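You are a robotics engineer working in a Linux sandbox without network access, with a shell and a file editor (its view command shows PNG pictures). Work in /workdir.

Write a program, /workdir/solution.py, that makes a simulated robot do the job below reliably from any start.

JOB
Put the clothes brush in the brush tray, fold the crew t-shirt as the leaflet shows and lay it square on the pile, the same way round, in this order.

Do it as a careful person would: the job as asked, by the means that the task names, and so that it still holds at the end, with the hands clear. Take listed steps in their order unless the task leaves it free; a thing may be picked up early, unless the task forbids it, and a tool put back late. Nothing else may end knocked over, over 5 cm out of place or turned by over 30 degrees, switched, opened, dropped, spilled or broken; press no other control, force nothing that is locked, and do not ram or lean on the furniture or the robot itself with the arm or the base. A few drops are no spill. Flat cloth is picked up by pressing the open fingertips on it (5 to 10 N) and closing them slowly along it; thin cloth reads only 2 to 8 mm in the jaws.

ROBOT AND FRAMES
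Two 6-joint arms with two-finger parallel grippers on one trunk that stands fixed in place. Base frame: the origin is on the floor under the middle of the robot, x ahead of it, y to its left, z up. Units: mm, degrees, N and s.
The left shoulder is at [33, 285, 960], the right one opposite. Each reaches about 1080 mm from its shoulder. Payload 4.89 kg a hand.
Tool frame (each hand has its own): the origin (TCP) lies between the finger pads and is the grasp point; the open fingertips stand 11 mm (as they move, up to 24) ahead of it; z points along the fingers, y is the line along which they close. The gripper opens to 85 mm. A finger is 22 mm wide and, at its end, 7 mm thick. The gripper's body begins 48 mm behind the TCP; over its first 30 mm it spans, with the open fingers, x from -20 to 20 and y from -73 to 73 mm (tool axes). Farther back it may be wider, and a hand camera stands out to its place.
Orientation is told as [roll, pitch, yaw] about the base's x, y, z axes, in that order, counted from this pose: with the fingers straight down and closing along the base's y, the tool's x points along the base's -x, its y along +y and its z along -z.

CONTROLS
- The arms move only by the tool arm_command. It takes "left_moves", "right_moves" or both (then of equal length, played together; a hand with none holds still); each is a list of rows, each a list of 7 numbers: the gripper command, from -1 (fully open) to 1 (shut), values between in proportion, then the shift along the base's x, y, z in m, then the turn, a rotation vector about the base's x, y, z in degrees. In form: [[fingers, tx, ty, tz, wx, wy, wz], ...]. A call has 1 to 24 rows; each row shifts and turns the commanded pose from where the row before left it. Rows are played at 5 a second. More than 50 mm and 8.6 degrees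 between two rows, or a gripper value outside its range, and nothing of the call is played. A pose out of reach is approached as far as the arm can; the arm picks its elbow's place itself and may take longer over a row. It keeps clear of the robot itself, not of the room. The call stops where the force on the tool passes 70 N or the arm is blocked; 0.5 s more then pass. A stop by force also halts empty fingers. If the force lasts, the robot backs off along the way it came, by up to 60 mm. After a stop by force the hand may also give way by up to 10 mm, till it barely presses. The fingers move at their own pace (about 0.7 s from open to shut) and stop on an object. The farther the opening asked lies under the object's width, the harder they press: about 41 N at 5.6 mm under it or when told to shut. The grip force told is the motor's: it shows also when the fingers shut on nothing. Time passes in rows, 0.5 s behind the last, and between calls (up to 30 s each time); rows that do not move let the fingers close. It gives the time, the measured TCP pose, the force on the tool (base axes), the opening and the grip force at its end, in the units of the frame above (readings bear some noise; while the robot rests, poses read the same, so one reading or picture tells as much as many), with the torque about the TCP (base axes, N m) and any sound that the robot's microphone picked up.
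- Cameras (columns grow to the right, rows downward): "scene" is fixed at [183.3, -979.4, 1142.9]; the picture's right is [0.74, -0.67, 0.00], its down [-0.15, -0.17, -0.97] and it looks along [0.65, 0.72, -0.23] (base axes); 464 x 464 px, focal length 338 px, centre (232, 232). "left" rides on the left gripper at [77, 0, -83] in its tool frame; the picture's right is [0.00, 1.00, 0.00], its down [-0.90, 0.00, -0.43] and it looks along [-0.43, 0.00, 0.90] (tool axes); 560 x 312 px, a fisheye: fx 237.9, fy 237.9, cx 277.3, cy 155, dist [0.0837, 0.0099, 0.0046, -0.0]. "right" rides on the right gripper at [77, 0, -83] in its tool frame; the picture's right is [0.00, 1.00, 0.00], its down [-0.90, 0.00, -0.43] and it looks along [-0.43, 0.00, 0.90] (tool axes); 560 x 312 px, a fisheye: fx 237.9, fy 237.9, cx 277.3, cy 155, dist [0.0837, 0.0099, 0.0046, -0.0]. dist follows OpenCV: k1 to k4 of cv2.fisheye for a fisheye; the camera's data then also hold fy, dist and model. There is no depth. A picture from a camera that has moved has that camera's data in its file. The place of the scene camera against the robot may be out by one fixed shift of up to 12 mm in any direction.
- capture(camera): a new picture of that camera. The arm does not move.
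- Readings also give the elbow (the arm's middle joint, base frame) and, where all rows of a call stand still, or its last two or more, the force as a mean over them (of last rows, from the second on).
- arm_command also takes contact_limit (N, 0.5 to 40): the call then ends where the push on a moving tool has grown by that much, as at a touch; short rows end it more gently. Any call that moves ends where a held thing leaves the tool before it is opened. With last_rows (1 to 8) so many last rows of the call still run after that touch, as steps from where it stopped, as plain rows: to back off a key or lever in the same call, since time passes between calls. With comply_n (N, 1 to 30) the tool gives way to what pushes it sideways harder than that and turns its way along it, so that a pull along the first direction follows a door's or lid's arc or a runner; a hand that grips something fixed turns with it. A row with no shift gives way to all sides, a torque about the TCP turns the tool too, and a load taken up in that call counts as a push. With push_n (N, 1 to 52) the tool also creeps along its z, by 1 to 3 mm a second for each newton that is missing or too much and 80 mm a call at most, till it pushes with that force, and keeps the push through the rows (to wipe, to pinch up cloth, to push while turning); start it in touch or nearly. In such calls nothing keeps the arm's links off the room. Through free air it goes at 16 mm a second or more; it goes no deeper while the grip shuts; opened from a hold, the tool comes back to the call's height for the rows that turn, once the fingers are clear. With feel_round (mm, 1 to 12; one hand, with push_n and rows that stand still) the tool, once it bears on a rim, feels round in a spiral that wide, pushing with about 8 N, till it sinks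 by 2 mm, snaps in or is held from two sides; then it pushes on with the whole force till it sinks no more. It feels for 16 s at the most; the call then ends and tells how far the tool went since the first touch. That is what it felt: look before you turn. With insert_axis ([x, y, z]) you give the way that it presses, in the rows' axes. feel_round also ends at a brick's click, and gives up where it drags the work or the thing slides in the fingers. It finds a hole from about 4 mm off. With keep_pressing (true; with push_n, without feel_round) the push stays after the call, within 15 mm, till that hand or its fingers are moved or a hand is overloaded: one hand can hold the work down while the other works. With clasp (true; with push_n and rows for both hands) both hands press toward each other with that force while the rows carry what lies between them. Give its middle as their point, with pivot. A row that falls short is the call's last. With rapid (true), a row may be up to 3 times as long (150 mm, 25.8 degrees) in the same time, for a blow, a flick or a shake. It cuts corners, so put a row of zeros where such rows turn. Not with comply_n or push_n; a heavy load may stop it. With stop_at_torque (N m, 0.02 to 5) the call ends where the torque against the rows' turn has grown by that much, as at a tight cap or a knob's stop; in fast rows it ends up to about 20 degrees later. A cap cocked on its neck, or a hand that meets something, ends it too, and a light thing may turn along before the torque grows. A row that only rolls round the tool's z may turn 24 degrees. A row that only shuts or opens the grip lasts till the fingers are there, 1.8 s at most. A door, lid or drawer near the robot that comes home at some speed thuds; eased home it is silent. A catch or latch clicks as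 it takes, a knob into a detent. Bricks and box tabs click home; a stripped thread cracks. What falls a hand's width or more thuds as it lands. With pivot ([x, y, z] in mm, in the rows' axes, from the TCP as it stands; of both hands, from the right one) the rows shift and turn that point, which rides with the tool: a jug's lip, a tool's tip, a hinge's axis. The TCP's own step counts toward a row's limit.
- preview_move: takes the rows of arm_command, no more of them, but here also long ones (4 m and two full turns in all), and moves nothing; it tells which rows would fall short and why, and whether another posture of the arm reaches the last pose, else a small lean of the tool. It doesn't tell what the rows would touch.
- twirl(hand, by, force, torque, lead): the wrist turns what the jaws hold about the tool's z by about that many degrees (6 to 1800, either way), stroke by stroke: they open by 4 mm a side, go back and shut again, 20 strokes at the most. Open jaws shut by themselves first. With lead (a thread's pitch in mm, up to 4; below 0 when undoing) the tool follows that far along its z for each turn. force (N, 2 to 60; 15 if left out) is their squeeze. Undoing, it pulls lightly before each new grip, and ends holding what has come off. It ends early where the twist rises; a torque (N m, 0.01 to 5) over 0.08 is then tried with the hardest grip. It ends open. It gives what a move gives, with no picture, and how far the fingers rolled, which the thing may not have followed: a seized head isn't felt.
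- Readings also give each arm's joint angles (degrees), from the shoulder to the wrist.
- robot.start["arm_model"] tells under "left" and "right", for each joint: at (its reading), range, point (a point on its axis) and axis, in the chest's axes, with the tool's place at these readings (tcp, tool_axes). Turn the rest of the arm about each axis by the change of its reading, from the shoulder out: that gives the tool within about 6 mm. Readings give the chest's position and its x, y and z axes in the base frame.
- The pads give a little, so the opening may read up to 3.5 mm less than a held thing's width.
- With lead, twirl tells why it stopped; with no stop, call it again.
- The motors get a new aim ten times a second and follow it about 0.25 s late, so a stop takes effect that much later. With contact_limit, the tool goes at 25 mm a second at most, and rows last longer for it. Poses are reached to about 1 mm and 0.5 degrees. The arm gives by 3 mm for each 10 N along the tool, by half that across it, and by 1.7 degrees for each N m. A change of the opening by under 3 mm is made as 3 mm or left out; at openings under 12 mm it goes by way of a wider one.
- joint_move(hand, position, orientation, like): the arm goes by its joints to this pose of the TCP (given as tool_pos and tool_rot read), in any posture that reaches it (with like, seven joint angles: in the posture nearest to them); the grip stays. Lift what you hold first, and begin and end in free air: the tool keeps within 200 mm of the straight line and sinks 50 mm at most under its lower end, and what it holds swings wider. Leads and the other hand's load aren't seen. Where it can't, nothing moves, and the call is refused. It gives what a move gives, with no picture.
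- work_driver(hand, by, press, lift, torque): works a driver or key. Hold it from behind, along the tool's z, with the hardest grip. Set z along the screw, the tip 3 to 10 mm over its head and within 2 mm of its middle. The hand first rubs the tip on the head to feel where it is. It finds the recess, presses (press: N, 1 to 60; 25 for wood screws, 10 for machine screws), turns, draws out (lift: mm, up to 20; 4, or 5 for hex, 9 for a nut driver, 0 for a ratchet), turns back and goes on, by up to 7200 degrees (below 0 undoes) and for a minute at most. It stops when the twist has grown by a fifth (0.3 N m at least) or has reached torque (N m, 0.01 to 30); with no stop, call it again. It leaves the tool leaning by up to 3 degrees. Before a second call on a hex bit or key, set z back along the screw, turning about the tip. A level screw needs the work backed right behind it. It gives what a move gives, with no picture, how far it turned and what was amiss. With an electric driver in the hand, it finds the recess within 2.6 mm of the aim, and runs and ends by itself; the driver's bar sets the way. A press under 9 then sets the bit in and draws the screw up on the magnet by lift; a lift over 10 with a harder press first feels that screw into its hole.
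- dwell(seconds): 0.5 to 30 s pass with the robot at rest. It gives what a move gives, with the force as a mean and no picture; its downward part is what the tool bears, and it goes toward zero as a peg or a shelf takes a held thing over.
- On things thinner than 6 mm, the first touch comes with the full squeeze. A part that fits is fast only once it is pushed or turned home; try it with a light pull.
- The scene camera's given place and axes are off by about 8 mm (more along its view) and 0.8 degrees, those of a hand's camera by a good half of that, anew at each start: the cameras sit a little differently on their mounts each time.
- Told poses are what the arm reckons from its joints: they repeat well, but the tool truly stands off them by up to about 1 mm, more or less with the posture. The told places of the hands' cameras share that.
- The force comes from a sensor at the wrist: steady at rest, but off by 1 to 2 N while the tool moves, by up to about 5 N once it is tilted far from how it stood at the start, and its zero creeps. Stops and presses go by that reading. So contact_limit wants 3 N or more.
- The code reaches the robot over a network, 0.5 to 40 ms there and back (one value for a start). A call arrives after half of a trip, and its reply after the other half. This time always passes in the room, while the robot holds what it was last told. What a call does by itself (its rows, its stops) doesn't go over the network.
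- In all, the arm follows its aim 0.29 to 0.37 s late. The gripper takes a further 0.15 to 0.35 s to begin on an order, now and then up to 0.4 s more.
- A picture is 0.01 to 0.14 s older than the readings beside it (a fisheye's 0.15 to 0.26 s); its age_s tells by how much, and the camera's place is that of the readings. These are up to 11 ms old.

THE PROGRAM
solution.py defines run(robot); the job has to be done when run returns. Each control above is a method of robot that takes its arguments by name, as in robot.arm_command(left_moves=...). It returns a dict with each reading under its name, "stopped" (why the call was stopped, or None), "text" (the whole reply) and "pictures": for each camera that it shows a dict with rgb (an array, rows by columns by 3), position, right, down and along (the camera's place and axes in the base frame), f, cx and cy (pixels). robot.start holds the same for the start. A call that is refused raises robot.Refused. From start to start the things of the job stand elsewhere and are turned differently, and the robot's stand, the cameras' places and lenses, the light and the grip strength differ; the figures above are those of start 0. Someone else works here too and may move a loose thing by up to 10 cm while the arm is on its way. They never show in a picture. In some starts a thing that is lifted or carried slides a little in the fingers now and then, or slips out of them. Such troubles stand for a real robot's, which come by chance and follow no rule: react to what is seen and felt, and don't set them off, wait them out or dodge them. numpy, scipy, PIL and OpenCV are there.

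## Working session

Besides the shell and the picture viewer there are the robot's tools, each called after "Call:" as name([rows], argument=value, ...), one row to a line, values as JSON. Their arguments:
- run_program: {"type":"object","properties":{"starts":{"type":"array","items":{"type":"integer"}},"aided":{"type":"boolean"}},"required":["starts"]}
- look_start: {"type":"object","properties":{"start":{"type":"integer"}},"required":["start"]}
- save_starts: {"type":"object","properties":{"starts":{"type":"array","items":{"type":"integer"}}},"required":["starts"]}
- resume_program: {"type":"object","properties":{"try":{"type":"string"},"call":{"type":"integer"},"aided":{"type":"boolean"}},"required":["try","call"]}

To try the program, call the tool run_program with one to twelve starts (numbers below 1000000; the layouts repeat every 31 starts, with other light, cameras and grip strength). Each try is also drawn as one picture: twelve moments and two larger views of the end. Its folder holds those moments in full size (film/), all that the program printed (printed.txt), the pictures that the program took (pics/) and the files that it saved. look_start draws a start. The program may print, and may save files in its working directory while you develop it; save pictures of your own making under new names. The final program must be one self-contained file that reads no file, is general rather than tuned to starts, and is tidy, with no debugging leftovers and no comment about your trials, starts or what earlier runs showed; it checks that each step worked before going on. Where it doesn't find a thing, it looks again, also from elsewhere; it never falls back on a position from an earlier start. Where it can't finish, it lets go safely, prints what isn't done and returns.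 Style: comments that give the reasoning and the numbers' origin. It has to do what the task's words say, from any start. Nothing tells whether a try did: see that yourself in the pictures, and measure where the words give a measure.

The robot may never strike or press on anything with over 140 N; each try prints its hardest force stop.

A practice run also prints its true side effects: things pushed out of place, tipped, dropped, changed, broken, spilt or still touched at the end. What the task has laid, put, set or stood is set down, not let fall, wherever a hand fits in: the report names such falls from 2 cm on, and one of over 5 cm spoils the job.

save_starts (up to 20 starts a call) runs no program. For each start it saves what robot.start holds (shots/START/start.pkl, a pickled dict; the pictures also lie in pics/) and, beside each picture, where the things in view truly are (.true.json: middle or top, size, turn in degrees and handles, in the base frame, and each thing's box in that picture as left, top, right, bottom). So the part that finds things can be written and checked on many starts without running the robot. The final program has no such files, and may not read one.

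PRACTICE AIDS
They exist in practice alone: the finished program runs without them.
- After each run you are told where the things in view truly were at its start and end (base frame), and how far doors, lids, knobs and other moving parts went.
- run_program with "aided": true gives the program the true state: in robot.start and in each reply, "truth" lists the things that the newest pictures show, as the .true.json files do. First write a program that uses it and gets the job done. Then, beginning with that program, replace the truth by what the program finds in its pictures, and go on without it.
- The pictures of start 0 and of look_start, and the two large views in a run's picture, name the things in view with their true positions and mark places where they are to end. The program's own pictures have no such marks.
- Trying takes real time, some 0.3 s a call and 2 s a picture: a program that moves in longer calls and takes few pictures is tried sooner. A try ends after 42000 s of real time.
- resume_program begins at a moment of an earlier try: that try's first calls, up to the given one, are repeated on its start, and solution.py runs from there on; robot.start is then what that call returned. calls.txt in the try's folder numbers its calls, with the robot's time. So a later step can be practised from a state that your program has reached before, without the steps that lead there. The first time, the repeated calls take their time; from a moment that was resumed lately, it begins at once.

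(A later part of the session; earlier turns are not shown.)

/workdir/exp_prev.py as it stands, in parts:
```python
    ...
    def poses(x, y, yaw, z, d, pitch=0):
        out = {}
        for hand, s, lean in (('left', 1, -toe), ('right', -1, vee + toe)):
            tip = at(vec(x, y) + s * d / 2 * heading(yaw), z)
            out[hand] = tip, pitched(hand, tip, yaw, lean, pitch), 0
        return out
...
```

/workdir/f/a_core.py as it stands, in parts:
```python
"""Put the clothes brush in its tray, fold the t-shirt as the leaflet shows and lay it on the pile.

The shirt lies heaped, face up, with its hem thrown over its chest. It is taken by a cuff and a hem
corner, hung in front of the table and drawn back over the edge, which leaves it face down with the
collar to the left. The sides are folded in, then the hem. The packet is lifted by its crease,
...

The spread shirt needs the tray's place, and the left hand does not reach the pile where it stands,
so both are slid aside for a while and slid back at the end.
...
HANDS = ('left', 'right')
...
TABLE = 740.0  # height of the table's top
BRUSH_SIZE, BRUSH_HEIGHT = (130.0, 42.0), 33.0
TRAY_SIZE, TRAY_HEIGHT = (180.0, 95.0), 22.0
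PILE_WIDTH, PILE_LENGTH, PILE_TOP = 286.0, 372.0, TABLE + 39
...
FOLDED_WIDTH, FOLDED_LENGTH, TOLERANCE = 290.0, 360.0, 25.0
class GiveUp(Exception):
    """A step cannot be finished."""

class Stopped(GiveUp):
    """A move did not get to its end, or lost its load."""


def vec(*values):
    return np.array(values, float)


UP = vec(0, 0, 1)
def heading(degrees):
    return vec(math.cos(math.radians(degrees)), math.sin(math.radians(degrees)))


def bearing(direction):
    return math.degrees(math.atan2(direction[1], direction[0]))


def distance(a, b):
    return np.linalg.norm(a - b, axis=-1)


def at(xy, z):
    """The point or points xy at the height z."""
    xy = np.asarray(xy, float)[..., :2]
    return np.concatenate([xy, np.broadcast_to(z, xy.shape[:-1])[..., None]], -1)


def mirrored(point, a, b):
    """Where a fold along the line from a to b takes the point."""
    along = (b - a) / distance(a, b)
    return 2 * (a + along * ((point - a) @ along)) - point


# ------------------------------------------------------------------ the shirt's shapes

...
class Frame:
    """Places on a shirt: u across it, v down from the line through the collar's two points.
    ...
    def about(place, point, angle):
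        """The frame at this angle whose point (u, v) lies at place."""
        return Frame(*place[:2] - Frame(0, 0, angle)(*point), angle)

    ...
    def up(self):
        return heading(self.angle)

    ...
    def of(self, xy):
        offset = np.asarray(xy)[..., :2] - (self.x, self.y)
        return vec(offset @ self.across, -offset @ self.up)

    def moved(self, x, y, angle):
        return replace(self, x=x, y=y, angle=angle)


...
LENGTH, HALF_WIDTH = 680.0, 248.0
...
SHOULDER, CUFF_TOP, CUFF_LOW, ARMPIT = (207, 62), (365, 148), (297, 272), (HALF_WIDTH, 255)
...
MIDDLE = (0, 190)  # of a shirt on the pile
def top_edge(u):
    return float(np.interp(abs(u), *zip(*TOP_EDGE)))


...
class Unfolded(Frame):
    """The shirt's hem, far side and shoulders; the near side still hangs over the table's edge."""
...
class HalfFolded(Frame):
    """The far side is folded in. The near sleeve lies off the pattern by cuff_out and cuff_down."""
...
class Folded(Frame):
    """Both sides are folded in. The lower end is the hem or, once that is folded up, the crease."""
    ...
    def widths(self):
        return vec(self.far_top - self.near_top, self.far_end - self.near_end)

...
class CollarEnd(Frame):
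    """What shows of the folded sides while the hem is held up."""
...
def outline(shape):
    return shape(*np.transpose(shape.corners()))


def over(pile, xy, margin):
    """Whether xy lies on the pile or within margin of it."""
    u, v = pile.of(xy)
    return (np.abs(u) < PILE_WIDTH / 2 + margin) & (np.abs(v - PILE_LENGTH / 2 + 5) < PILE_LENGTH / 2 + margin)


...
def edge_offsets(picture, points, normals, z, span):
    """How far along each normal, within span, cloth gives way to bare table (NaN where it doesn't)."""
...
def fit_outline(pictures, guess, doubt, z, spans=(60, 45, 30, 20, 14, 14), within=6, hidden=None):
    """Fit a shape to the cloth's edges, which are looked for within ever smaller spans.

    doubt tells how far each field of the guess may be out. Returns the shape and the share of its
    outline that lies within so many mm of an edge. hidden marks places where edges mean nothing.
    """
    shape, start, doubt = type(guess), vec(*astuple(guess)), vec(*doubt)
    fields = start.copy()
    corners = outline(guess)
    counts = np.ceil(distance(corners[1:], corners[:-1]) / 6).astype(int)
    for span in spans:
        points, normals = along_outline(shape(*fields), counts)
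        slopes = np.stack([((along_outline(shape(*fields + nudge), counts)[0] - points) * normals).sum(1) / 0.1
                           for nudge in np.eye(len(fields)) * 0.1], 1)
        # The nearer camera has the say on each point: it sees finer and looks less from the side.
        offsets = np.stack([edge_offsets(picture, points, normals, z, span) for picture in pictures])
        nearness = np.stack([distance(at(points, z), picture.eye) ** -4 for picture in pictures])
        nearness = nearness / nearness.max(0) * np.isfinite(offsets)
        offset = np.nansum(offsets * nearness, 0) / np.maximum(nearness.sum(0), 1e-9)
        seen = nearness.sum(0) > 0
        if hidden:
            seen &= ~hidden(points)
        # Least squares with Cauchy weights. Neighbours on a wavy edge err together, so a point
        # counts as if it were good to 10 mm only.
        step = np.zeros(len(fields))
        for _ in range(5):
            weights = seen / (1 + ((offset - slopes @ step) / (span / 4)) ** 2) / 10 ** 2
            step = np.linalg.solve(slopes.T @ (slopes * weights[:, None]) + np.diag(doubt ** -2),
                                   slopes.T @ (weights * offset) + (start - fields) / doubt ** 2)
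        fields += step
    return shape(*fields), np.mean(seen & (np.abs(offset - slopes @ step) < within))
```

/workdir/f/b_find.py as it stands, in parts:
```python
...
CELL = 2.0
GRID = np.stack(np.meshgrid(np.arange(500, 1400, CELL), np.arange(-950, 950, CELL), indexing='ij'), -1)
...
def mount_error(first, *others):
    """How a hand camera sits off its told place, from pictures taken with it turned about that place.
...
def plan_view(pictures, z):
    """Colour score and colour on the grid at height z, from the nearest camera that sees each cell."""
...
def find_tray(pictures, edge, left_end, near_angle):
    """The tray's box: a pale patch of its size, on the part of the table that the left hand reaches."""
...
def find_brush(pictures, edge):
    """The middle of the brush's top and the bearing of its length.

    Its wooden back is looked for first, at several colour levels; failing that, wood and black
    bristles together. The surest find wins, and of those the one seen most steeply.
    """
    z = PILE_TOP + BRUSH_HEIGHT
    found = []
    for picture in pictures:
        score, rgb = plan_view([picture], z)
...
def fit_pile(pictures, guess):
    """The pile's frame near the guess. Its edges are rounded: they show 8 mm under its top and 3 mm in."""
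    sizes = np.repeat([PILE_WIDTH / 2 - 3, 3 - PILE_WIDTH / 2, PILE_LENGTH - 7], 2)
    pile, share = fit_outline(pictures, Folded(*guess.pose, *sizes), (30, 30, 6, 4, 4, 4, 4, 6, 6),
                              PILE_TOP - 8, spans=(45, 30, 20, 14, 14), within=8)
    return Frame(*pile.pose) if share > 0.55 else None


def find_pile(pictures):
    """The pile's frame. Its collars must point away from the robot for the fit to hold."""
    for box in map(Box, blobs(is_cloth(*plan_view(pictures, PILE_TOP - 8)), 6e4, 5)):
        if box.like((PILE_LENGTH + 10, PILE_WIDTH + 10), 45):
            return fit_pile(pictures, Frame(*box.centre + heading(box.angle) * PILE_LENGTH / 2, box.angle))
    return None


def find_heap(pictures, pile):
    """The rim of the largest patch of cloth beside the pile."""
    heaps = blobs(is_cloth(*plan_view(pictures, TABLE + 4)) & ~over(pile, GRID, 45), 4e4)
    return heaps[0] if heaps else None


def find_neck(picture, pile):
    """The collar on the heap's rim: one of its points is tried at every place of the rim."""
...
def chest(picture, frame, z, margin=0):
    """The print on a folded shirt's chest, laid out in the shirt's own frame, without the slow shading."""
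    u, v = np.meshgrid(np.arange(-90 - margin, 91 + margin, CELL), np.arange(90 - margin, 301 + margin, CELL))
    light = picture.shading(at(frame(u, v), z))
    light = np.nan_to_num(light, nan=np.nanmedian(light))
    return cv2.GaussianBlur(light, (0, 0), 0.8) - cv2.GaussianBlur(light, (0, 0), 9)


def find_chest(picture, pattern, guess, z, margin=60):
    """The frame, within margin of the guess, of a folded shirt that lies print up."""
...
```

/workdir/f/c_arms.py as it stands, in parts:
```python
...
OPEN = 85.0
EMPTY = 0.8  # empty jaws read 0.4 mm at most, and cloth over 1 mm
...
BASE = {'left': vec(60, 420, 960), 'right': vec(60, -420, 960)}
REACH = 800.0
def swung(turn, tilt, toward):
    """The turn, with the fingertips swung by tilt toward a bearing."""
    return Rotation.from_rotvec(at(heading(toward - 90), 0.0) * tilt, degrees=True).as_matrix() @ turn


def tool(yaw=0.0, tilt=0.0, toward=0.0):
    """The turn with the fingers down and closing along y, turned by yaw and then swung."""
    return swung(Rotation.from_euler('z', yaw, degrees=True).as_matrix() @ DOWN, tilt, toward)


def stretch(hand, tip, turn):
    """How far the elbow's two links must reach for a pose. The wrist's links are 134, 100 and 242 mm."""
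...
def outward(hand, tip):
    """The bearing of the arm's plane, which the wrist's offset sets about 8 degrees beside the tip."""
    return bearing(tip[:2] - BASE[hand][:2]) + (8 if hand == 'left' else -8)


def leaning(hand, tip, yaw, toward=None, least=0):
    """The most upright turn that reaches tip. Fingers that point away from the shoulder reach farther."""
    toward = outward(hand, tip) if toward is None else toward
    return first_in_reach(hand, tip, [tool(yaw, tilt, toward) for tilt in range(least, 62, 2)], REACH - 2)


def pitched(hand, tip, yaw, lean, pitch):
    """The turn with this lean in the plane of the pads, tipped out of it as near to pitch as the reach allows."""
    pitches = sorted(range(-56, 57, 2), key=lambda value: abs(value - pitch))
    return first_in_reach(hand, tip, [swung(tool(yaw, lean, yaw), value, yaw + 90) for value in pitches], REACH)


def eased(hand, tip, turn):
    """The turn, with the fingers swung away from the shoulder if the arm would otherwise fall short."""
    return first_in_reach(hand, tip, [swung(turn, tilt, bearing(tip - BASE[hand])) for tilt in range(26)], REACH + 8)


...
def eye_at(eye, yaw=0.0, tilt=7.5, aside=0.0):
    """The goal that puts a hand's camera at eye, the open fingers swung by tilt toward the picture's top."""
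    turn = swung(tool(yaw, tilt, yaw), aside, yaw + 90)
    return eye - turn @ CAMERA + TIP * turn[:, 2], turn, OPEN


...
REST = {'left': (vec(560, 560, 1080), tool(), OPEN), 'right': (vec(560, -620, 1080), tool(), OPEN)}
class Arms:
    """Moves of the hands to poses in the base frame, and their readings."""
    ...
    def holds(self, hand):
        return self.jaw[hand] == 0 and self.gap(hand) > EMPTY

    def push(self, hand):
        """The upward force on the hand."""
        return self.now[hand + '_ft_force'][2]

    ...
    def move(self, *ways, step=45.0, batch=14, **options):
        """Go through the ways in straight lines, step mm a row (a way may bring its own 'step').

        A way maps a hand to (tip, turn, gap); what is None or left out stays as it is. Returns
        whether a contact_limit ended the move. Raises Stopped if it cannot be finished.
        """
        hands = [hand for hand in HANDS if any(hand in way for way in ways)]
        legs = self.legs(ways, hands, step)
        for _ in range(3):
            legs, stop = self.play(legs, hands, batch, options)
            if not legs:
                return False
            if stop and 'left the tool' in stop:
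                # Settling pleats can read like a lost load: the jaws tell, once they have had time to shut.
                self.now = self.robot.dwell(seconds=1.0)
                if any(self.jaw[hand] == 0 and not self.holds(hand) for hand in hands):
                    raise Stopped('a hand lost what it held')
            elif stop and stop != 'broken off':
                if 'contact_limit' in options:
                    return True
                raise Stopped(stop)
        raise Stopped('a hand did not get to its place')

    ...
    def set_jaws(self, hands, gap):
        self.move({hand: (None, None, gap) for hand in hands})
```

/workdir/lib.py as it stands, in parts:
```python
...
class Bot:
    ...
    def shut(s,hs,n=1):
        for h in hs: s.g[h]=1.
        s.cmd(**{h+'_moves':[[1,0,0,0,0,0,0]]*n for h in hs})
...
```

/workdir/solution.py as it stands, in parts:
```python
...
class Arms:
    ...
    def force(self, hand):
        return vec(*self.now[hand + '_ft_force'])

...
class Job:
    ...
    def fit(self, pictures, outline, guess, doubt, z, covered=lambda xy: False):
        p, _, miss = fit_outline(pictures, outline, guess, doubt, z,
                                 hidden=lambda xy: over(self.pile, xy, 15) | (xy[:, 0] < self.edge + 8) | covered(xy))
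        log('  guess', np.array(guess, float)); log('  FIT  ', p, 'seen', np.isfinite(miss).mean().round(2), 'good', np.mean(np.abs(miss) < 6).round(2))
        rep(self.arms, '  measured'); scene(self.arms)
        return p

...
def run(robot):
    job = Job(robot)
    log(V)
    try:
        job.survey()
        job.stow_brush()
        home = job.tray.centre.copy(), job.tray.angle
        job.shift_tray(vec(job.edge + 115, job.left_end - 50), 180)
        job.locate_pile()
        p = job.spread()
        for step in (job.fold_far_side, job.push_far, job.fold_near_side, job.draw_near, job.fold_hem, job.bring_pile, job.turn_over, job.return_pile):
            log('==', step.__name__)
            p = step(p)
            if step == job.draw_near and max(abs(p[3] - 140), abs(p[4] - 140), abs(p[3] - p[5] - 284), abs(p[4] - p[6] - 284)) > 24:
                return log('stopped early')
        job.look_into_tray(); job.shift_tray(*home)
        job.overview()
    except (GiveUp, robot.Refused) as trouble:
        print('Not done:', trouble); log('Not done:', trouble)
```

```bash
cd /workdir/f && sed -i 's/^class Stopped(GiveUp):/class Slipped(GiveUp):/; s/    """A move did not get to its end, or lost its load."""/    """A hand has lost what it held."""/' a_core.py && python - <<'EOF'
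import re
s=open('c_arms.py').read()
s=s.replace("raise Stopped('a hand lost what it held')","raise Slipped('a hand lost what it held')").replace("raise Stopped(stop)","raise GiveUp(stop)").replace("raise Stopped('a hand did not","raise GiveUp('a hand did not")
s=s.replace("Raises Stopped if it cannot be finished.","Gives up if it cannot be finished.")
s=s.replace('''"""The goal that puts a hand's camera at eye, the open fingers swung by tilt toward the picture's top."""''','''"""The goal that puts a hand's camera at eye. It then looks 25 degrees and tilt ahead of straight down."""''')
open('c_arms.py','w').write(s)
s=open('a_core.py').read()
s=s.replace("""        seen = nearness.sum(0) > 0
        if hidden:
            seen &= ~hidden(points)
""","""        in_view = ~hidden(points) if hidden else np.full(len(points), True)
        seen = in_view & (nearness.sum(0) > 0)
""").replace("""    return shape(*fields), np.mean(seen & (np.abs(offset - slopes @ step) < within))
""","""    matched = seen & (np.abs(offset - slopes @ step) < within)
    return shape(*fields), matched.sum() / max(in_view.sum(), len(points) / 2)
""").replace("""    doubt tells how far each field of the guess may be out. Returns the shape and the share of its
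    outline that lies within so many mm of an edge. hidden marks places where edges mean nothing.
""","""    doubt tells how far each field of the guess may be out. Returns the shape and the share of its
    outline that lies within so many mm of an edge. hidden tells where no edge can show; up to half
    of the outline is excused for that.
""")
open('a_core.py','w').write(s)
EOF
cat > d_job.py <<'EOF'


# ------------------------------------------------------------------ taking hold of cloth

def sink(turn, gap):
    """How far the fingertips' lowest corner lies under the tip.

    A finger is 22 mm wide, and it draws back by up to 13 mm as the jaws open.
    """
    return 11 * abs(turn[2, 0]) + (gap / 2 + 5) * abs(turn[2, 1]) + (13 * (gap / OPEN) ** 2.5 - 2) * turn[2, 2]


@dataclass
class Spot:
    """Where and how a hand's open fingertips come down on cloth."""
    place: np.ndarray
    turn: np.ndarray
    gap: float
    height: float = 0.0  # of the lowest corner over the table
    force: float = 6.5  # within the 5 to 10 N that pick up flat cloth; 0 for cloth that stands free
    inward: np.ndarray = None  # for a bite: the way from the cloth's edge into it,
    rim: np.ndarray = None  # and the point of that edge, if a close picture is to correct it
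    lean: float = 0.0

    @property
    def tip(self):
        return at(self.place, TABLE + self.height + sink(self.turn, self.gap))

    def wider(self):
        """The same with 12 mm more between the fingers; in a bite, the outer finger keeps its place."""
        return replace(self, gap=self.gap + 12, place=self.place if self.inward is None else self.place + 6 * self.inward)


def bite(hand, point, inward, yaw, depth, gap, layers, least_lean=0):
    """A pinch across the cloth's edge at point, the inner finger landing depth inside it.

    With the outer finger on the bare table, the jaws gather every layer and not just the top ones.
    The hand leans only in the plane of its pads, so that both fingers bear alike, and is tipped by
    the thickness under the inner one (0.8 mm a layer when pressed, 1.5 mm when free).
    """
    place = point + heading(inward) * (depth - gap / 2)
    turn = leaning(hand, at(place, TABLE), yaw, (yaw + 90) % 180 - 90, least_lean)
    lean = round(math.degrees(math.acos(min(-turn[2, 2], 1))))
    if depth > gap + 3:
        height = 0.4 * layers
    else:
        height, turn = 0.0, swung(turn, math.degrees(0.8 * layers / gap), inward)
    return Spot(place, turn, gap, height, inward=heading(inward), rim=at(point, TABLE + 1.5 * layers), lean=lean)


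def press(arms, spots):
    """Bring the open fingertips down on their spots until each hand bears with its force."""
    tips = {hand: spot.tip for hand, spot in spots.items()}
    # The last, still row lets the force reading and the picture settle.
    arms.move({hand: (tips[hand] + 80 * UP, spot.turn, spot.gap) for hand, spot in spots.items()},
              {hand: (tips[hand] + 35 * UP,) for hand in spots}, dict.fromkeys(spots, ()), batch=10)
    free = {hand: arms.push(hand) for hand in spots}
    for hand, spot in spots.items():
        if spot.rim is not None:
            points = spot.rim[:2] + np.outer([-4, 0, 4], [-spot.inward[1], spot.inward[0]])
            offsets = edge_offsets(arms.picture(hand), points, np.tile(-spot.inward, (3, 1)), spot.rim[2], 18)
            if np.isfinite(offsets).any():
                tips[hand][:2] -= np.nanmedian(offsets) * spot.inward
    arms.move({hand: (tips[hand] + 9 * UP,) for hand in spots}, {hand: (tips[hand],) for hand in spots})
    for _ in range(5):
        short = {hand: spot.force - arms.push(hand) + free[hand] for hand, spot in spots.items() if spot.force}
        if all(-0.55 < missing / spots[hand].force < 0.35 for hand, missing in short.items()):
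            return
        # The arm gives 0.3 mm for each N, and the cloth a little more.
        arms.move({hand: (arms.tip(hand) - np.clip(0.42 * missing, -3, 2.7) * UP,) for hand, missing in short.items()})


def pinch(arms, spots, thickness=EMPTY):
    """Pinch the cloth at the spots and lift it a little.

    A hand that holds less than thickness bites again, wider. The third time any hold will do.
    """
    for least in (thickness, thickness, EMPTY):
        press(arms, spots)
        with suppress(Slipped):
            # The fingers reach farther as they shut, so the hand rises to keep the force as it is.
            arms.move({hand: (arms.tip(hand) + 1.6 * UP, None, 0) for hand in spots})
            arms.move(*[{hand: (arms.tip(hand) + lift * UP,) for hand in spots} for lift in (3, 14)])
        spots = {hand: spot.wider() for hand, spot in spots.items() if arms.gap(hand) < least}
        if not spots:
            return
        arms.set_jaws(spots, 34)
    raise GiveUp('the cloth does not come up in the fingers')


def carry(arms, *ways, **options):
    """A move with the shirt in both hands."""
    arms.move(*ways, **options)
    if not all(map(arms.holds, HANDS)):
        raise Slipped('the shirt slipped out of the fingers')


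def let_go(arms, hands, gap, onward=(0, 0)):
    """Open and draw the fingers out. A stroke onward first tips the pinched pleats over, so they lie flat."""
    opening = {hand: (None, None, gap) for hand in hands}
    stroke = {hand: (arms.tip(hand) + at(onward, -5.0),) for hand in hands} | {'step': 20}
    rising = {hand: (arms.tip(hand) + at(onward, 35.0) - 45 * arms.turn(hand)[:, 2],) for hand in hands}
    arms.move(*([opening, stroke, rising] if any(onward) else [opening, rising]))


def carry_flap(arms, goals, yaws, onward):
    """Take the pinched edge over to the goals, each hand turning from its first yaw to its second.

    The arch is lower than a half circle, so the flap stays slack and doesn't lift the rest. At its
    end the fingers trail, which leaves the edge lying on the side that they came from.
    """
    middle, end, tilt = {}, {}, -20 if onward[0] > 0 else 20
    for hand in HANDS:
        start, goal = arms.tip(hand), at(goals[hand], TABLE + 25)
        apex = (start + goal) / 2 + 0.36 * distance(goal, start) * UP
        middle[hand] = apex, leaning(hand, apex, np.mean(yaws[hand]), 0, max(tilt, 0))
        end[hand] = goal, leaning(hand, goal, yaws[hand][1], 0, tilt)
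    carry(arms, middle, end, step=38)
    let_go(arms, HANDS, 26, 45 * onward)


def pinch_end(arms, shirt, inset, depth, gap, layers, force=Spot.force, thickness=EMPTY):
    """Pinch the folded shirt's lower end, inset from both sides: the left hand far, the right hand near.

    Returns the points of the cloth that are now at the fingertips, and the hands' leans.
    """
    far_corner, near_corner = shirt(shirt.far_end, shirt.far_length), shirt(shirt.near_end, shirt.near_length)
    inward = bearing(far_corner - near_corner) + 90
    how = inward, inward - 90, depth, gap, layers
    far = bite('left', far_corner - inset * shirt.across, *how)
    # Upright hands need 232 mm between them; closer together, they must lean apart.
    apart = 6 + max(0, round(0.28 * (232 - shirt.widths[1] + 2 * inset)))
    near = bite('right', near_corner + inset * shirt.across, *how, least_lean=far.lean + apart)
    pinch(arms, {'left': replace(far, force=force), 'right': replace(near, force=force)}, thickness)
    return {hand: arms.tip(hand)[:2] + heading(inward) * gap / 2 for hand in HANDS}, {'left': far.lean, 'right': near.lean}


# ------------------------------------------------------------------ the job

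# The points of the shirt, as (u, v), that end up at the fingertips when it is taken from the heap.
CUFF_HOLD, HEM_HOLD = (322, 153), (188, LENGTH)

# The hem corner that is thrown over the chest hangs free from the heap's top, this far from the
# collar (u, v) and this high over the table.
LOOSE_CORNER, LOOSE_CORNER_HEIGHT = (141.5, 113), 20.0


class Job:
    """The steps, and what is known of the table and the things on it."""

    def __init__(self, robot):
        self.arms = Arms(robot)
        self.edge = self.left_end = None
        self.tray = self.tray_home = self.brush_in_tray = None
        self.pile = self.pile_home = self.pile_picture = self.print_pattern = None
        self.shirt = None
        self.flaws = []

    # ---- looking

    def look(self, **goals):
        """Pictures from these hand poses. A still row goes first, since a picture is up to 0.26 s old."""
        self.arms.move(goals, dict.fromkeys(goals, ()))
        return [self.arms.picture(hand) for hand in goals]

    def overview(self, left=380, right=-300, x=600):
        """Both cameras 550 mm over the table, at these y: together they see all that the hands reach."""
        return self.look(left=eye_at(vec(x, left, TABLE + 550)), right=eye_at(vec(x, right, TABLE + 550)))

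    def search(self, what, finder, left=380, right=-300):
        """What the finder makes of an overview; if nothing, of one from elsewhere."""
        for view in ((left, right), (left + 140, right - 180), (left - 100, right, 550)):
            found = finder(self.overview(*view))
            if found is not None:
                return found
        raise GiveUp(f'{what} cannot be found')

    def survey(self):
        """Work out how the hand cameras sit, then find the table and the tray."""
        left, right = vec(600, 380, TABLE + 550), vec(600, -300, TABLE + 550)
        turned = self.look(left=eye_at(left, -90), right=eye_at(right, 90))
        tilted = self.look(left=eye_at(left, aside=-40), right=eye_at(right, aside=40))
        for hand, *pictures in zip(HANDS, self.overview(), turned, tilted):
            self.arms.mount[hand] = mount_error(*pictures)
        self.edge, self.left_end = self.search('the table', find_table)
        self.tray = self.search('the tray', self.see_tray)

    # ---- brush and tray

    def see_tray(self, pictures):
        return find_tray(pictures, self.edge, self.left_end, self.tray.angle if self.tray else 90)

    def look_into_tray(self):
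        """See from straight above where the tray is and whether both ends of the brush lie in it."""
        for _ in range(3):
            pictures = self.look(left=eye_at(at(self.tray.centre, TABLE + 320), tilt=-10))
            tray, before = self.see_tray(pictures), self.tray
            self.tray = tray or self.search('the tray', self.see_tray)
            if tray and distance(tray.centre, before.centre) < 45:
                break
        self.brush_in_tray = False
        if brush := find_brush(pictures, self.edge):
            top, angle = brush
            ends = top[:2] + np.outer([1, -1], heading(angle)) * BRUSH_SIZE[0] / 2 - self.tray.centre
            along_and_across = np.abs(ends @ np.transpose([heading(self.tray.angle), heading(self.tray.angle + 90)]))
            self.brush_in_tray = np.all(along_and_across < vec(TRAY_SIZE[0], TRAY_SIZE[1] - BRUSH_SIZE[1] + 7) / 2)

    def stow_brush(self):
        """Only the left hand reaches the tray; where it doesn't reach the brush, the right one brings that nearer."""
        def brush_and_pictures(pictures):
            found = find_brush(pictures, self.edge)
            return found and (*found, pictures)

        arms = self.arms
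        for _ in range(7):
            top, angle, pictures = self.search('the brush', brush_and_pictures)
            hand = 'left' if stretch('left', top - 25 * UP, tool(angle)) < REACH + 16 else 'right'
            spot = None if hand == 'left' else self.free_spot(pictures)
            with suppress(Slipped):
                hanging = self.take_brush(hand, top, angle)
                if hanging and hand == 'left':
                    self.brush_into_tray(hanging)
                elif hanging:
                    self.set_brush_down(hand, at(spot, TABLE + hanging), 0)
            # The jaws open just wide of the brush at first, as they may be between the tray's walls.
            arms.set_jaws([hand], max(arms.jaw[hand], BRUSH_SIZE[1] + 14))
            arms.move({hand: (at(arms.tip(hand), max(arms.tip(hand)[2], TABLE + 150)),)}, {hand: (None, None, OPEN)})
            if hand == 'left':
                self.look_into_tray()
                if self.brush_in_tray:
                    return
        raise GiveUp('the brush does not get into the tray')

    def holds_brush(self, hand):
        return 28 < self.arms.gap(hand) < 50

    def take_brush(self, hand, top, angle):
        """Lift the brush. Returns how far its underside is below the tip, or None if it wasn't taken."""
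        arms = self.arms
        arms.move({other: REST[other] for other in HANDS if other != hand})
        # It may have been moved meanwhile, so it is followed until two looks agree.
        for _ in range(3):
            hover = top + 108 * UP
            found = find_brush(self.look(**{hand: (hover, leaning(hand, hover, angle), OPEN)}), self.edge)
            if not found:
                return None
            before, (top, angle) = top, found
            if distance(top, before) < 20:
                break
        arms.move({hand: (top + 10 * UP, leaning(hand, top, angle), 70)})
        # The fingertips go down beside it to 9 mm over what it lies on; a touch means they have missed.
        if arms.move({hand: (top - 24 * UP,)}, contact_limit=8):
            return None
        arms.set_jaws([hand], 0)
        if not self.holds_brush(hand):
            return None
        hanging = arms.tip(hand)[2] - top[2] + BRUSH_HEIGHT
        arms.move({hand: (at(arms.tip(hand), max(top[2] + 10, TABLE + 100)),)}, step=30)
        return hanging

    def free_spot(self, pictures):
        """The clearest bit of table, for the brush lying along x, that both hands reach upright."""
        room = CELL * cv2.distanceTransform(np.uint8(plan_view(pictures, TABLE)[0] < 0.2), cv2.DIST_L2, 5)
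        room = cv2.erode(room, np.ones((int(80 / CELL), 1)))[::4, ::4].ravel()
        spots = GRID[::4, ::4].reshape(-1, 2)
        for index in np.argsort(-room):
            if room[index] < BRUSH_SIZE[1] / 2 + 5:
                break
            x, y = spot = spots[index]
            if x < 900 and abs(y) < 330 and all(stretch(hand, at(spot, TABLE + 10), tool()) < REACH + 8 for hand in HANDS):
                return spot
        raise GiveUp('there is no free place to pass the brush to the left hand')

    def set_brush_down(self, hand, tip, angle):
        """Carry the brush over tip and lower it until it touches."""
        arms = self.arms
        arms.move({hand: (at(tip, arms.tip(hand)[2]), tool(angle))}, {hand: (tip + 30 * UP,)})
        if self.holds_brush(hand):
            arms.move({hand: (tip - 14 * UP,)}, step=3.2, contact_limit=4)

    def brush_into_tray(self, hanging):
        """The tray may have been moved too, so it is looked at first, from beside it where the brush hides nothing."""
        for offset in ((40, -200, 200), (0, -240, 300), (60, -130, 330)):
            tray = self.see_tray(self.look(left=(at(self.tray.centre, TABLE) + offset, tool())))
            if tray:
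                self.tray = tray
                break
        # 10 mm off the middle leaves room for a finger at the tray's left wall; its floor is 4 mm thick.
        spot = self.tray.centre - 10 * heading(self.tray.angle)
        self.set_brush_down('left', at(spot, TABLE + 4 + hanging), self.tray.angle - 180)

    def shift_tray(self, centre, angle):
        """Draw the tray, just seen from above, to a new place by one end wall."""
        arms = self.arms

        def wall(centre, angle, up):
            return at(centre + heading(angle) * (TRAY_SIZE[0] / 2 + aim_off), TABLE + 10 + up), tool(angle - 90)

        # The jaws open 21 mm to pass between wall and brush. After a miss they aim a little to either side.
        for aim_off in (0, 4, -3, 8, 0):
            tray = self.tray
            arms.move({'left': (*wall(tray.centre, tray.angle, 60), 21)}, {'left': wall(tray.centre, tray.angle, 22)})
            with suppress(Slipped):
                if not arms.move({'left': wall(tray.centre, tray.angle, 0)}, contact_limit=5):
                    arms.set_jaws(['left'], 0)
                if arms.holds('left') and arms.gap('left') < 10:
                    if abs(angle - tray.angle) > 45:
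                        # It swings round only where its corners are clear of both the shirt and the table's end.
                        arms.move({'left': wall(vec(self.edge + 115, self.left_end - 150), min(angle, tray.angle), 2)})
                    arms.move({'left': wall(centre, angle, 2)})
                    tray.centre, tray.angle = centre.copy(), angle
            arms.move({'left': (None, None, 21)}, {'left': (arms.tip('left') + 60 * UP,)})
            self.look_into_tray()
            if distance(centre, self.tray.centre) + abs(angle - self.tray.angle) < 18:
                return
        raise GiveUp('the tray does not move')

    def park_tray(self):
        """Lengthwise at the table's left end it takes the least room."""
        self.tray_home = self.tray.centre.copy(), self.tray.angle
        self.shift_tray(vec(self.edge + 115, self.left_end - 50), 180)

    def return_tray(self):
        self.look_into_tray()
        self.shift_tray(*self.tray_home)
        if not self.brush_in_tray:
            self.flaws.append('the brush is no longer seen in the tray')

    # ---- folding

    def fit_shirt(self, pictures, guesses, doubt, z, covered=lambda xy: False):
        """The best fit from any of the guesses, or None if the shirt doesn't have that shape."""
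        def hidden(xy):
            return over(self.pile, xy, 15) | (xy[:, 0] < self.edge + 8) | covered(xy)

        shirt, share = max((fit_outline(pictures, guess, doubt, z, hidden=hidden) for guess in guesses), key=lambda fit: fit[1])
        return shirt if share > 0.55 else None

    def measure(self, guesses, doubt, z):
        """Look at the shirt with one camera over each end, and so check that it has the shape expected."""
        collar, hem = guesses[0](0, vec(60, 600))[:, 1]
        self.shirt = self.search("the shirt's expected outline", lambda pictures: self.fit_shirt(pictures, guesses, doubt, z),
                                 left=max(collar, 120), right=min(hem, collar - 440, 0))

    def pile_side(self):
        """The greatest y of the pile."""
        return self.pile(-PILE_WIDTH / 2, vec(0, PILE_LENGTH))[:, 1].max()

    def take_from_heap(self):
        """The left hand takes the cuff that lies on the left, the right hand the hem corner of the same side."""
        self.see_pile(self.search('the pile', find_pile))
        heap = self.search('the shirt', lambda pictures: find_heap(pictures, self.pile))
        middle = (heap[:, 1].min() + heap[:, 1].max()) / 2
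        for back, aside in ((225, 0), (190, 40), (260, -40)):
            eye = vec(heap[:, 0].max() - back, middle + aside, TABLE + 340)
            pictures = self.look(left=eye_at(eye + (0, 200, 0)), right=eye_at(eye - (0, 170, 0)))
            necks = [neck.pose for picture in pictures if (neck := find_neck(picture, self.pile))]
            if necks:
                break
        else:
            raise GiveUp("the shirt's collar cannot be found")
        neck = Frame(*np.mean(necks, 0))
        # The cuff's corner is the heap's outermost point along the sleeve, which slopes by 0.45.
        cuff, corner = heap[(vec(1, -0.45) @ neck.of(heap)).argmin()], neck(*LOOSE_CORNER)
        # The right hand slants in under the heap's top, so that it takes the corner alone.
        slanted = leaning('right', at(corner, TABLE + 28), neck.angle, neck.angle + 19, least=25)
        pinch(self.arms, {'left': bite('left', cuff + 2 * neck.up, neck.angle - 58, neck.angle + 32, depth=38, gap=40, layers=2),
                          'right': Spot(corner, slanted, 40, LOOSE_CORNER_HEIGHT, force=0)})

    def spread(self):
        """Hang the shirt out in front of the table and draw it back over the edge, which smooths it."""
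        arms, edge = self.arms, self.edge
        # The hands stay 15 mm closer than their points of the cloth, which keeps it flat but not stretched.
        span, ahead = HEM_HOLD[1] - CUFF_HOLD[1] - 15, CUFF_HOLD[0] - HEM_HOLD[0]
        hem_y = max(self.pile_side() + 65, min(self.left_end - 825, -150))

        def holding(x, height, slope):
            """The hem corner at x and height; the cuff lies ahead of it, along or over the table."""
            return {'left': vec(x, hem_y + span, TABLE + height) + ahead * vec(*slope), 'right': vec(x, hem_y, TABLE + height)}

        # The first lift parts the hands only a little: the hem has to come off the chest before they can.
        # From 440 mm up, the shirt's lower side just clears the table as it swings out.
        lifted, hung = holding(edge, 440, UP), holding(edge - 150, 440, UP)
        carry(arms, {'left': (arms.tip('left') + (-60, 40, 155),), 'right': (arms.tip('right') + (-80, -60, 175),)},
              {'left': (lifted['left'] - (0, 45, 0), tool(60)), 'right': (lifted['right'] + (0, 20, 0), tool(-15))})
        yaws = {'left': 90, 'right': -30}
        carry(arms, {hand: (hung[hand], tool(yaws[hand])) for hand in HANDS}, step=30)
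        lowered, landed = holding(edge - 90, 37, (0.3, 0, 1)), holding(edge + 40, 42, (1, 0, 0))
        carry(arms, *[{hand: (tips[hand],) for hand in HANDS} for tips in (lowered, landed)])
        # Then as far as the left hand reaches with a lean of 34 degrees; more would put its wrist on the table.
        x = edge + 520 - ahead
        while stretch('left', holding(x, 20, (1, 0, 0))['left'], tool(90, 34, 6)) > REACH:
            x -= 5
        drawn = holding(x, 20, (1, 0, 0))
        halfway = {hand: (landed[hand] + drawn[hand]) / 2 for hand in HANDS}
        carry(arms, *[{hand: (tips[hand], leaning(hand, tips[hand], yaws[hand])) for hand in HANDS}
                      for tips in (halfway, drawn)], step=36)

        # The left hand keeps the cuff for the first fold, and hides the sleeve while the right one looks.
        let_go(arms, ['right'], 45, (45, 0))
        guess = Unfolded(*Frame.about(drawn['left'], CUFF_HOLD, 90).pose, HALF_WIDTH - 8, HALF_WIDTH - 3, LENGTH)
        for x, y in ((620, 230), (580, 150), (660, 100)):
            self.shirt = self.fit_shirt(self.look(right=eye_at(vec(x, hem_y + y, TABLE + 510), tilt=10)), [guess],
                                        (30, 30, 5, 15, 15, 8), TABLE + 4, lambda xy: distance(xy, drawn['left'][:2]) < 230)
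            if self.shirt:
                return
        raise GiveUp('the shirt does not lie flat')

    def fold_far_side(self):
        """Fold along u = 142, half of the pile's width."""
        shirt, fold, depth = self.shirt, PILE_WIDTH / 2 - 1, 36
        # The hem corner is taken anew, now that it is seen: aslant, as a bite along an edge would crumple it.
        rim, inward = shirt(shirt.far_end, shirt.length - 12), shirt.angle + 60
        pinch(self.arms, {'right': bite('right', rim, inward, inward - 90, depth, gap=40, layers=2)})
        u, v = shirt.of(rim + depth * heading(inward))
        # Each held point goes to its mirror image in the fold, less what the bend and the pinch use up.
        goals = {'left': shirt(-70, 140), 'right': shirt(2 * fold - u + 10, v)}
        carry_flap(self.arms, goals, {'left': (90, 90), 'right': (inward - 90, inward - 30)}, -shirt.across)
        guess = HalfFolded(*shirt.pose, fold, fold, 9 - HALF_WIDTH, shirt.length, cuff_out=8, cuff_down=0)
        self.measure([guess], (15, 15, 3, 25, 25, 3, 8, 3, 3), TABLE + 6)

    def slide(self, goal, points, doubt, z):
        """Slide the shirt to the goal frame by pressing on two of its points; unlike a pinch, this leaves no pleats."""
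        arms = self.arms
        for _ in range(2):
            shirt, spots = self.shirt, {}
            spin = Rotation.from_euler('z', goal.angle - shirt.angle, degrees=True).as_matrix()
            for hand, point in points.items():
                # The hand turns with the cloth, and keeps the lean that the farther end of its way needs.
                start, end = shirt(*point), goal(*point)
                outbound = distance(end, BASE[hand][:2]) > distance(start, BASE[hand][:2])
                farther = end if outbound else start
                turn = leaning(hand, at(farther, TABLE + 5), outward(hand, farther))
                spots[hand] = Spot(start, spin.T @ turn if outbound else turn, 30, height=2.6, force=5.5)
            press(arms, spots)
            arms.move({hand: (at(goal(*point), arms.tip(hand)[2]), spin @ arms.turn(hand)) for hand, point in points.items()},
                      step=32, batch=7)
            arms.move({hand: (arms.tip(hand) + (-25, 0, 70),) for hand in HANDS})
            # The shirt may have followed all the way, part of it, or not at all.
            self.measure([shirt.moved(*pose) for pose in np.linspace(goal.pose, shirt.pose, 3)], doubt, z)
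            if all(distance(self.shirt(*point), goal(*point)) < 40 for point in points.values()):
                return
        raise GiveUp('the shirt does not slide')

    def push_away(self):
        """Slide the shirt until its near hem corner and cuff lie on the table, turned no more than that needs."""
        shirt = self.shirt
        points = {'left': (shirt.far_top - 70, 95), 'right': (shirt.far_end - 30, shirt.length - 50)}
        far_corner = shirt.far_end, shirt.length
        for angle in np.arange(86, 70, -0.25):
            goal = Frame.about(vec(self.edge + 30, 0), (shirt.near_end, shirt.length), angle)
            goal.y += shirt(*far_corner)[1] - goal(*far_corner)[1] + 10
            at_full_reach = stretch('left', at(goal(*points['left']), TABLE + 10), tool(6, 36, 6)) > REACH - 2
            if at_full_reach or goal(*shirt.cuff(CUFF_TOP))[0] > self.edge + 24:
                break
        self.slide(goal, points, (30, 30, 4, 8, 8, 12, 10, 12, 12), TABLE + 6)

    def fold_near_side(self):
        shirt = self.shirt
        # The second fold makes up for the first: at the top partly, so that the collar stays in the
        # middle. The top is kept 12 mm under the pile's width, as the sleeves make it bulge.
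        near_top = np.clip(0.6 * shirt.far_top - 0.8 * (PILE_WIDTH - 13), -150, -122)
        near_end = np.clip(shirt.far_end - FOLDED_WIDTH, -168, -118)
        fold = shirt(near_top, top_edge(near_top)), shirt(near_end, shirt.length)
        rims = {'left': shirt(*vec(*shirt.cuff(CUFF_TOP)) + (2, 5)), 'right': shirt(shirt.near_end, shirt.length - 18)}
        yaws = {'left': shirt.angle - 180, 'right': shirt.angle}
        spots, goals, gap = {}, {}, 40
        # The hands stop short of the mirror images by what their stroke onward then adds.
        for hand, depth, short in (('left', 38, 31), ('right', 30, 24)):
            # The outer finger must come down on the table, 8 mm in from its edge at least.
            depth = max(depth, self.edge + 8 + gap - rims[hand][0])
            spots[hand] = bite(hand, rims[hand], shirt.angle - 90, yaws[hand], depth, gap, layers=2)
            if rims[hand][0] < self.edge + 12:
                spots[hand].rim = None
            goals[hand] = mirrored(rims[hand] + depth * shirt.across, *fold) - short * shirt.across
        pinch(self.arms, spots)
        carry_flap(self.arms, goals, {hand: (yaw, yaw) for hand, yaw in yaws.items()}, shirt.across)
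        guess = Folded(*shirt.pose, shirt.far_top, shirt.far_end, near_top, near_end, shirt.length, shirt.length)
        self.measure([guess], (20, 20, 3, 8, 8, 25, 25, 8, 8), TABLE + 9)

    def draw_near(self):
        """Slide the shirt along the table's edge, between tray and pile: only there do both hands reach its hem."""
        shirt = self.shirt
        skew = math.degrees(math.atan2(shirt.near_top - shirt.near_end, shirt.near_length))
        beside_pile = self.pile_side() + 10 + max(shirt.far_length, shirt.near_length)
        goal = Frame(self.edge + 16 - shirt.near_top, max(min(self.left_end - 122, self.edge - 45), beside_pile), 90 + skew)
        points = {'left': (shirt.near_top + 22, 85), 'right': (shirt.near_end + 22, shirt.near_length - 45)}
        self.slide(goal, points, (30, 30, 4, 8, 8, 12, 12, 8, 8), TABLE + 9)

    def fold_hem(self):
        arms, shirt = self.arms, self.shirt
        places, leans = pinch_end(arms, shirt, min(24, (shirt.widths[1] - 232) / 2), depth=24, gap=30, layers=4)
        held = {hand: shirt.of(place) for hand, place in places.items()}
        # The hem's middle goes onto the shoulders' middle. The bend takes up 4 mm.
        aside = (shirt.far_top + shirt.near_top - shirt.far_end - shirt.near_end) / 2
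        crease = FOLDED_LENGTH + 4
        flap = np.mean([v for _, v in held.values()]) - crease

        def way(frame, along, height, aside, pitch=0):
            """Along goes from 1, lying flat, through 0, over the crease, to -1, folded."""
            tips = {hand: at(frame(u + aside, crease + along * (v - crease)), TABLE + height) for hand, (u, v) in held.items()}
            return {hand: (tip, pitched(hand, tip, frame.angle - 90, leans[hand], pitch)) for hand, tip in tips.items()}

        # Lifting the hem draws the shirt after it. That is used to bring it to the right, by as much
        # as the right hand needs to reach the collar; then the collar is looked at again.
        drawn = max(shirt(0, crease)[1] - (540 - 0.7 * self.edge), 25)
        collar = CollarEnd(*shirt(0, drawn), shirt.angle, shirt.far_top, shirt.near_top)
        carry(arms, way(collar, 160 / flap, flap - 5, 0.2 * aside), way(collar, 0, flap - 5, 0.5 * aside), step=42, batch=10)
        seen, share = fit_outline(self.look(left=(), right=()), collar, (15, 30, 3, 0.1, 0.1), TABLE + 6)
        collar = seen if share > 0.4 else collar
        carry(arms, way(collar, -1, 32, aside, pitch=-25), step=36, batch=10)
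        let_go(arms, HANDS, 26, 35 * collar.up)

        guess = Folded(*collar.pose, shirt.far_top, (shirt.far_top + shirt.far_end) / 2,
                       shirt.near_top, (shirt.near_top + shirt.near_end) / 2, FOLDED_LENGTH, FOLDED_LENGTH)
        self.measure([guess], (15, 20, 3, 6, 10, 6, 10, 25, 25), TABLE + 13)
        size = vec(*self.shirt.widths, self.shirt.length)
        print('Folded: {:.0f} mm wide at the collar, {:.0f} at the crease, {:.0f} long.'.format(*size))
        if np.abs(size - (FOLDED_WIDTH, FOLDED_WIDTH, FOLDED_LENGTH)).max() > TOLERANCE:
            self.flaws.append("the folded shirt's size is off the leaflet's")

    # ---- the pile

    def views_of_pile(self, guess):
        """Pictures from 450 mm over the pile, one at a time: as far over it as the right hand gets, then from aside."""
        for u in (0, -70, 70):
            goals = [eye_at(at(guess(u, v), PILE_TOP + 450), tilt=-8) for v in range(230, 380, 10)]
            yield self.look(right=min(goals, key=lambda goal: max(stretch('right', *goal[:2]), REACH + 5)))[0]

    def see_pile(self, guess):
        for self.pile_picture in self.views_of_pile(guess):
            if pile := fit_pile([self.pile_picture], guess) or find_pile([self.pile_picture]):
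                self.pile = pile
                return
        raise GiveUp('the pile cannot be found')

    def see_laid_shirt(self, guess):
        """The shirt on the pile has the same print as the one under it, which places it more exactly than its outline."""
        for picture in self.views_of_pile(guess):
            if shirt := find_chest(picture, self.print_pattern, guess, PILE_TOP + 16):
                self.shirt = shirt
                return
        raise GiveUp("the shirt's print cannot be found on the pile")

    def push_pile(self, goal):
        """One stroke toward the goal, with the open fingers against the lower shirt. Returns where the pile should be.

        The two fingers steer it. Pushed off its middle it turns, or goes aslant without turning: by
        up to 0.45 of the way, beyond which the fingers would slide along it. They creep by 15 %.
        """
        arms, pile = self.arms, self.pile
        way, spin = goal(*MIDDLE) - pile(*MIDDLE), goal.angle - pile.angle
        side = max((-90, 0, 90), key=lambda side: heading(pile.angle + spin / 2 + side) @ way)
        ahead, leftward = heading(pile.angle + spin / 2 + side), heading(pile.angle + spin / 2 + side + 90)
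        length = max(way @ ahead, 2)
        slant = np.clip(1.15 * (way @ leftward) / length, -0.45, 0.45)
        depth = PILE_WIDTH / 2 if side else PILE_LENGTH - 4 - MIDDLE[1]
        # 125 mm is the mean distance of the pile's underside from its middle, at which friction acts.
        aside = np.clip(depth * slant + 125 ** 2 * math.radians(spin) / length, -85, 85)

        def pose(part, back=0.0, up=0.0):
            angle = pile.angle + side + spin * part
            place = pile(*MIDDLE) + part * length * (ahead + slant * leftward)
            place += aside * heading(angle - 90) - (depth + 4 + back) * heading(angle)
            # The fingers lean into the push, so that the gripper's body stays off the shirts on top.
            turn = eased('right', at(place, TABLE + 5), tool(angle, 12, angle))
            return {'right': (at(place, TABLE + 2 + up + sink(turn, OPEN)), turn, OPEN)}

        arms.move(pose(0, back=24, up=90), pose(0, back=24))
        arms.move(pose(0), pose(0.5), pose(1), step=28, batch=8)
        arms.move(pose(1, back=20), pose(1, back=30, up=100))
        return Frame.about(pile(*MIDDLE) + length * (ahead + slant / 1.15 * leftward), MIDDLE, goal.angle)

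    def bring_pile(self):
        """Push the pile up to a hand's breadth from the packet, where both hands reach all over it."""
        crease_y = outline(self.shirt)[:, 1].min()
        goal = Frame.about(vec(min(self.edge + PILE_LENGTH / 2 + 2, 805), min(crease_y - 205, -70)), MIDDLE, 5)
        self.arms.move({'left': REST['left']})
        self.see_pile(self.pile)
        self.pile_home = self.pile
        for _ in range(3):
            self.see_pile(self.push_pile(goal))
            if distance(self.pile(*MIDDLE), goal(*MIDDLE)) < 45:
                self.print_pattern = chest(self.pile_picture, self.pile, PILE_TOP)
                return
        raise GiveUp('the pile does not slide')

    def lay_on_pile(self):
        """Hang the packet by its crease, set its collar down on the pile's and lay it toward the robot: it turns over."""
        arms, shirt = self.arms, self.shirt
        # The packet comes to lie about 2 degrees farther round than the hands that lay it.
        pile = Frame.about(self.pile(*MIDDLE), MIDDLE, self.pile.angle - 2.3)
        top = shirt((shirt.far_top + shirt.near_top) / 2, top_edge(PILE_WIDTH / 2))
        bottom = shirt((shirt.far_end + shirt.near_end) / 2, shirt.length)
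        packet = Frame.about(top, (0, top_edge(PILE_WIDTH / 2)), bearing(top - bottom))
        # Hands 175 mm apart hold the flaps of both sides shut. Pinched with them, the crease is 5 mm thick at least.
        places, leans = pinch_end(arms, shirt, (shirt.widths[1] - 175) / 2, depth=36, gap=46, layers=8, force=8, thickness=5)
        held = {hand: packet.of(place) for hand, place in places.items()}
        hang = np.mean([v for _, v in held.values()])

        def holding(place, yaw, height, pitch, laid=False):
            """A hand that holds nearer to the collar stays lower, or farther from the robot, by as much."""
            goals = {}
            for hand, (u, v) in held.items():
                tip = at(place + u * heading(yaw), height) + (v - hang) * (at(heading(yaw + 90), 0.0) if laid else UP)
                goals[hand] = tip, pitched(hand, tip, yaw, leans[hand], pitch)
            return goals

        # The hands begin their quarter turn at once: in line with x, high up, the arms would meet.
        clear, across, lifted = PILE_TOP + hang + 46, pile.angle + 90, packet(-30, hang - 45)
        carry(arms, holding(packet(-10, hang - 25), packet.angle - 78, TABLE + 190, 0),
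              holding(lifted, packet.angle - 58, clear - 20, -8),
              holding((lifted + pile(0, 100)) / 2, pile.angle + 60, clear, -26),
              holding(pile(0, -15), across, clear, -44), step=49, batch=12)
        # The packet is drawn into place as it comes down, which pulls it straight. The hands end 28 mm
        # beyond their points of the cloth, for the pleats spring back toward the collar.
        end = hang + 28 + (PILE_LENGTH - 7 - shirt.length) / 2
        carry(arms, holding(pile(0, 125), across, PILE_TOP + 250, -46),
              holding(pile(0, end - 25), across, PILE_TOP + 41, -50, laid=True),
              holding(pile(0, end), across, PILE_TOP + 16, -50, laid=True) | {'step': 20}, step=40, batch=12)
        let_go(arms, HANDS, 20)

        arms.move({'left': REST['left']})
        self.see_laid_shirt(self.pile)
        # The print is off the packet's middle as far as the collar is, on the other side now that it is turned over.
        off = self.pile.of(self.shirt(*MIDDLE)) - MIDDLE - ((shirt.far_top + shirt.near_top) / 2, 0)
        skew = self.shirt.angle - self.pile.angle
        print('Laid: {:.0f} mm across, {:.0f} mm along and {:.1f} degrees off the pile.'.format(*off, skew))
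        if np.abs(off).max() + PILE_LENGTH / 2 * abs(math.radians(skew)) > TOLERANCE:
            self.flaws.append('the shirt does not lie square on the pile')

    def return_pile(self):
        """The shirt now hides the pile's edges, so the pile is followed by the shirt's print."""
        home = self.pile_home
        middle, skew = self.shirt.of(self.pile(*MIDDLE)), self.pile.angle - self.shirt.angle
        for _ in range(4):
            self.see_laid_shirt(self.push_pile(home))
            self.pile = Frame.about(self.shirt(*middle), MIDDLE, self.shirt.angle + skew)
            # A degree moves a corner by about 3 mm.
            if distance(home(*MIDDLE), self.pile(*MIDDLE)) + 3 * abs(home.angle - self.pile.angle) < 18:
                return
        self.flaws.append('the pile is not quite back in its place')

    # ---- ending

    def leave(self):
        """Set down whatever is still held, and take the hands clear."""
        arms = self.arms
        if hands := [hand for hand in HANDS if arms.holds(hand)]:
            # Cloth that hangs in front of the table has to be brought over it first.
            onto = max(self.edge + 150 - min(arms.tip(hand)[0] for hand in hands), 0)
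            tips = {hand: arms.tip(hand) + (onto, 0, 0) for hand in hands}
            arms.move({hand: (tip,) for hand, tip in tips.items()},
                      {hand: (at(tip, min(tip[2], PILE_TOP + 60)),) for hand, tip in tips.items()})
            arms.move({hand: (at(tip, min(tip[2], TABLE + 10)),) for hand, tip in tips.items()}, contact_limit=5)
            let_go(arms, hands, 60)
        arms.move({hand: (at(arms.tip(hand), max(arms.tip(hand)[2], TABLE + 200)),) for hand in HANDS}, REST)


def run(robot):
    job = Job(robot)
    steps = [
        ('look over the table', job.survey),
        ('put the brush in the tray', job.stow_brush),
        ('slide the tray aside', job.park_tray),
        ('take the shirt up', job.take_from_heap),
        ('spread it face down', job.spread),
        ('fold its far side in', job.fold_far_side),
        ('slide its near side onto the table', job.push_away),
        ('fold its near side in', job.fold_near_side),
        ('slide it back', job.draw_near),
        ('fold its hem up', job.fold_hem),
        ('bring the pile near', job.bring_pile),
        ('lay the shirt on the pile', job.lay_on_pile),
        ('put the pile back', job.return_pile),
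        ('put the tray back', job.return_tray),
    ]
    for index, (_, step) in enumerate(steps):
        try:
            step()
        except (GiveUp, robot.Refused) as trouble:
            print(f'Stopped: {trouble}.')
            job.flaws += [name for name, _ in steps[index:]]
            break
    try:
        job.leave()
    except (GiveUp, robot.Refused) as trouble:
        job.flaws.append(f'take the hands clear ({trouble})')
    print('Not done: ' + '; '.join(job.flaws) + '.' if job.flaws else 'Done.')
EOF
cd /workdir; cat > mkf.sh <<'EOF'
cd /workdir; cat f/a_core.py f/b_find.py f/c_arms.py f/d_job.py > final.py; cat final.py "$@" > solution.py
EOF
cp solution.py sol_026.py; sh mkf.sh; python -c "import final" && wc final.py; awk 'length>125{print FILENAME":"FNR": "length}' f/*.py
```

```text
 1447  9910 75130 final.py
f/d_job.py:336: 128
f/d_job.py:342: 126
f/d_job.py:367: 129
f/d_job.py:379: 127
f/d_job.py:436: 126
f/d_job.py:501: 127
```

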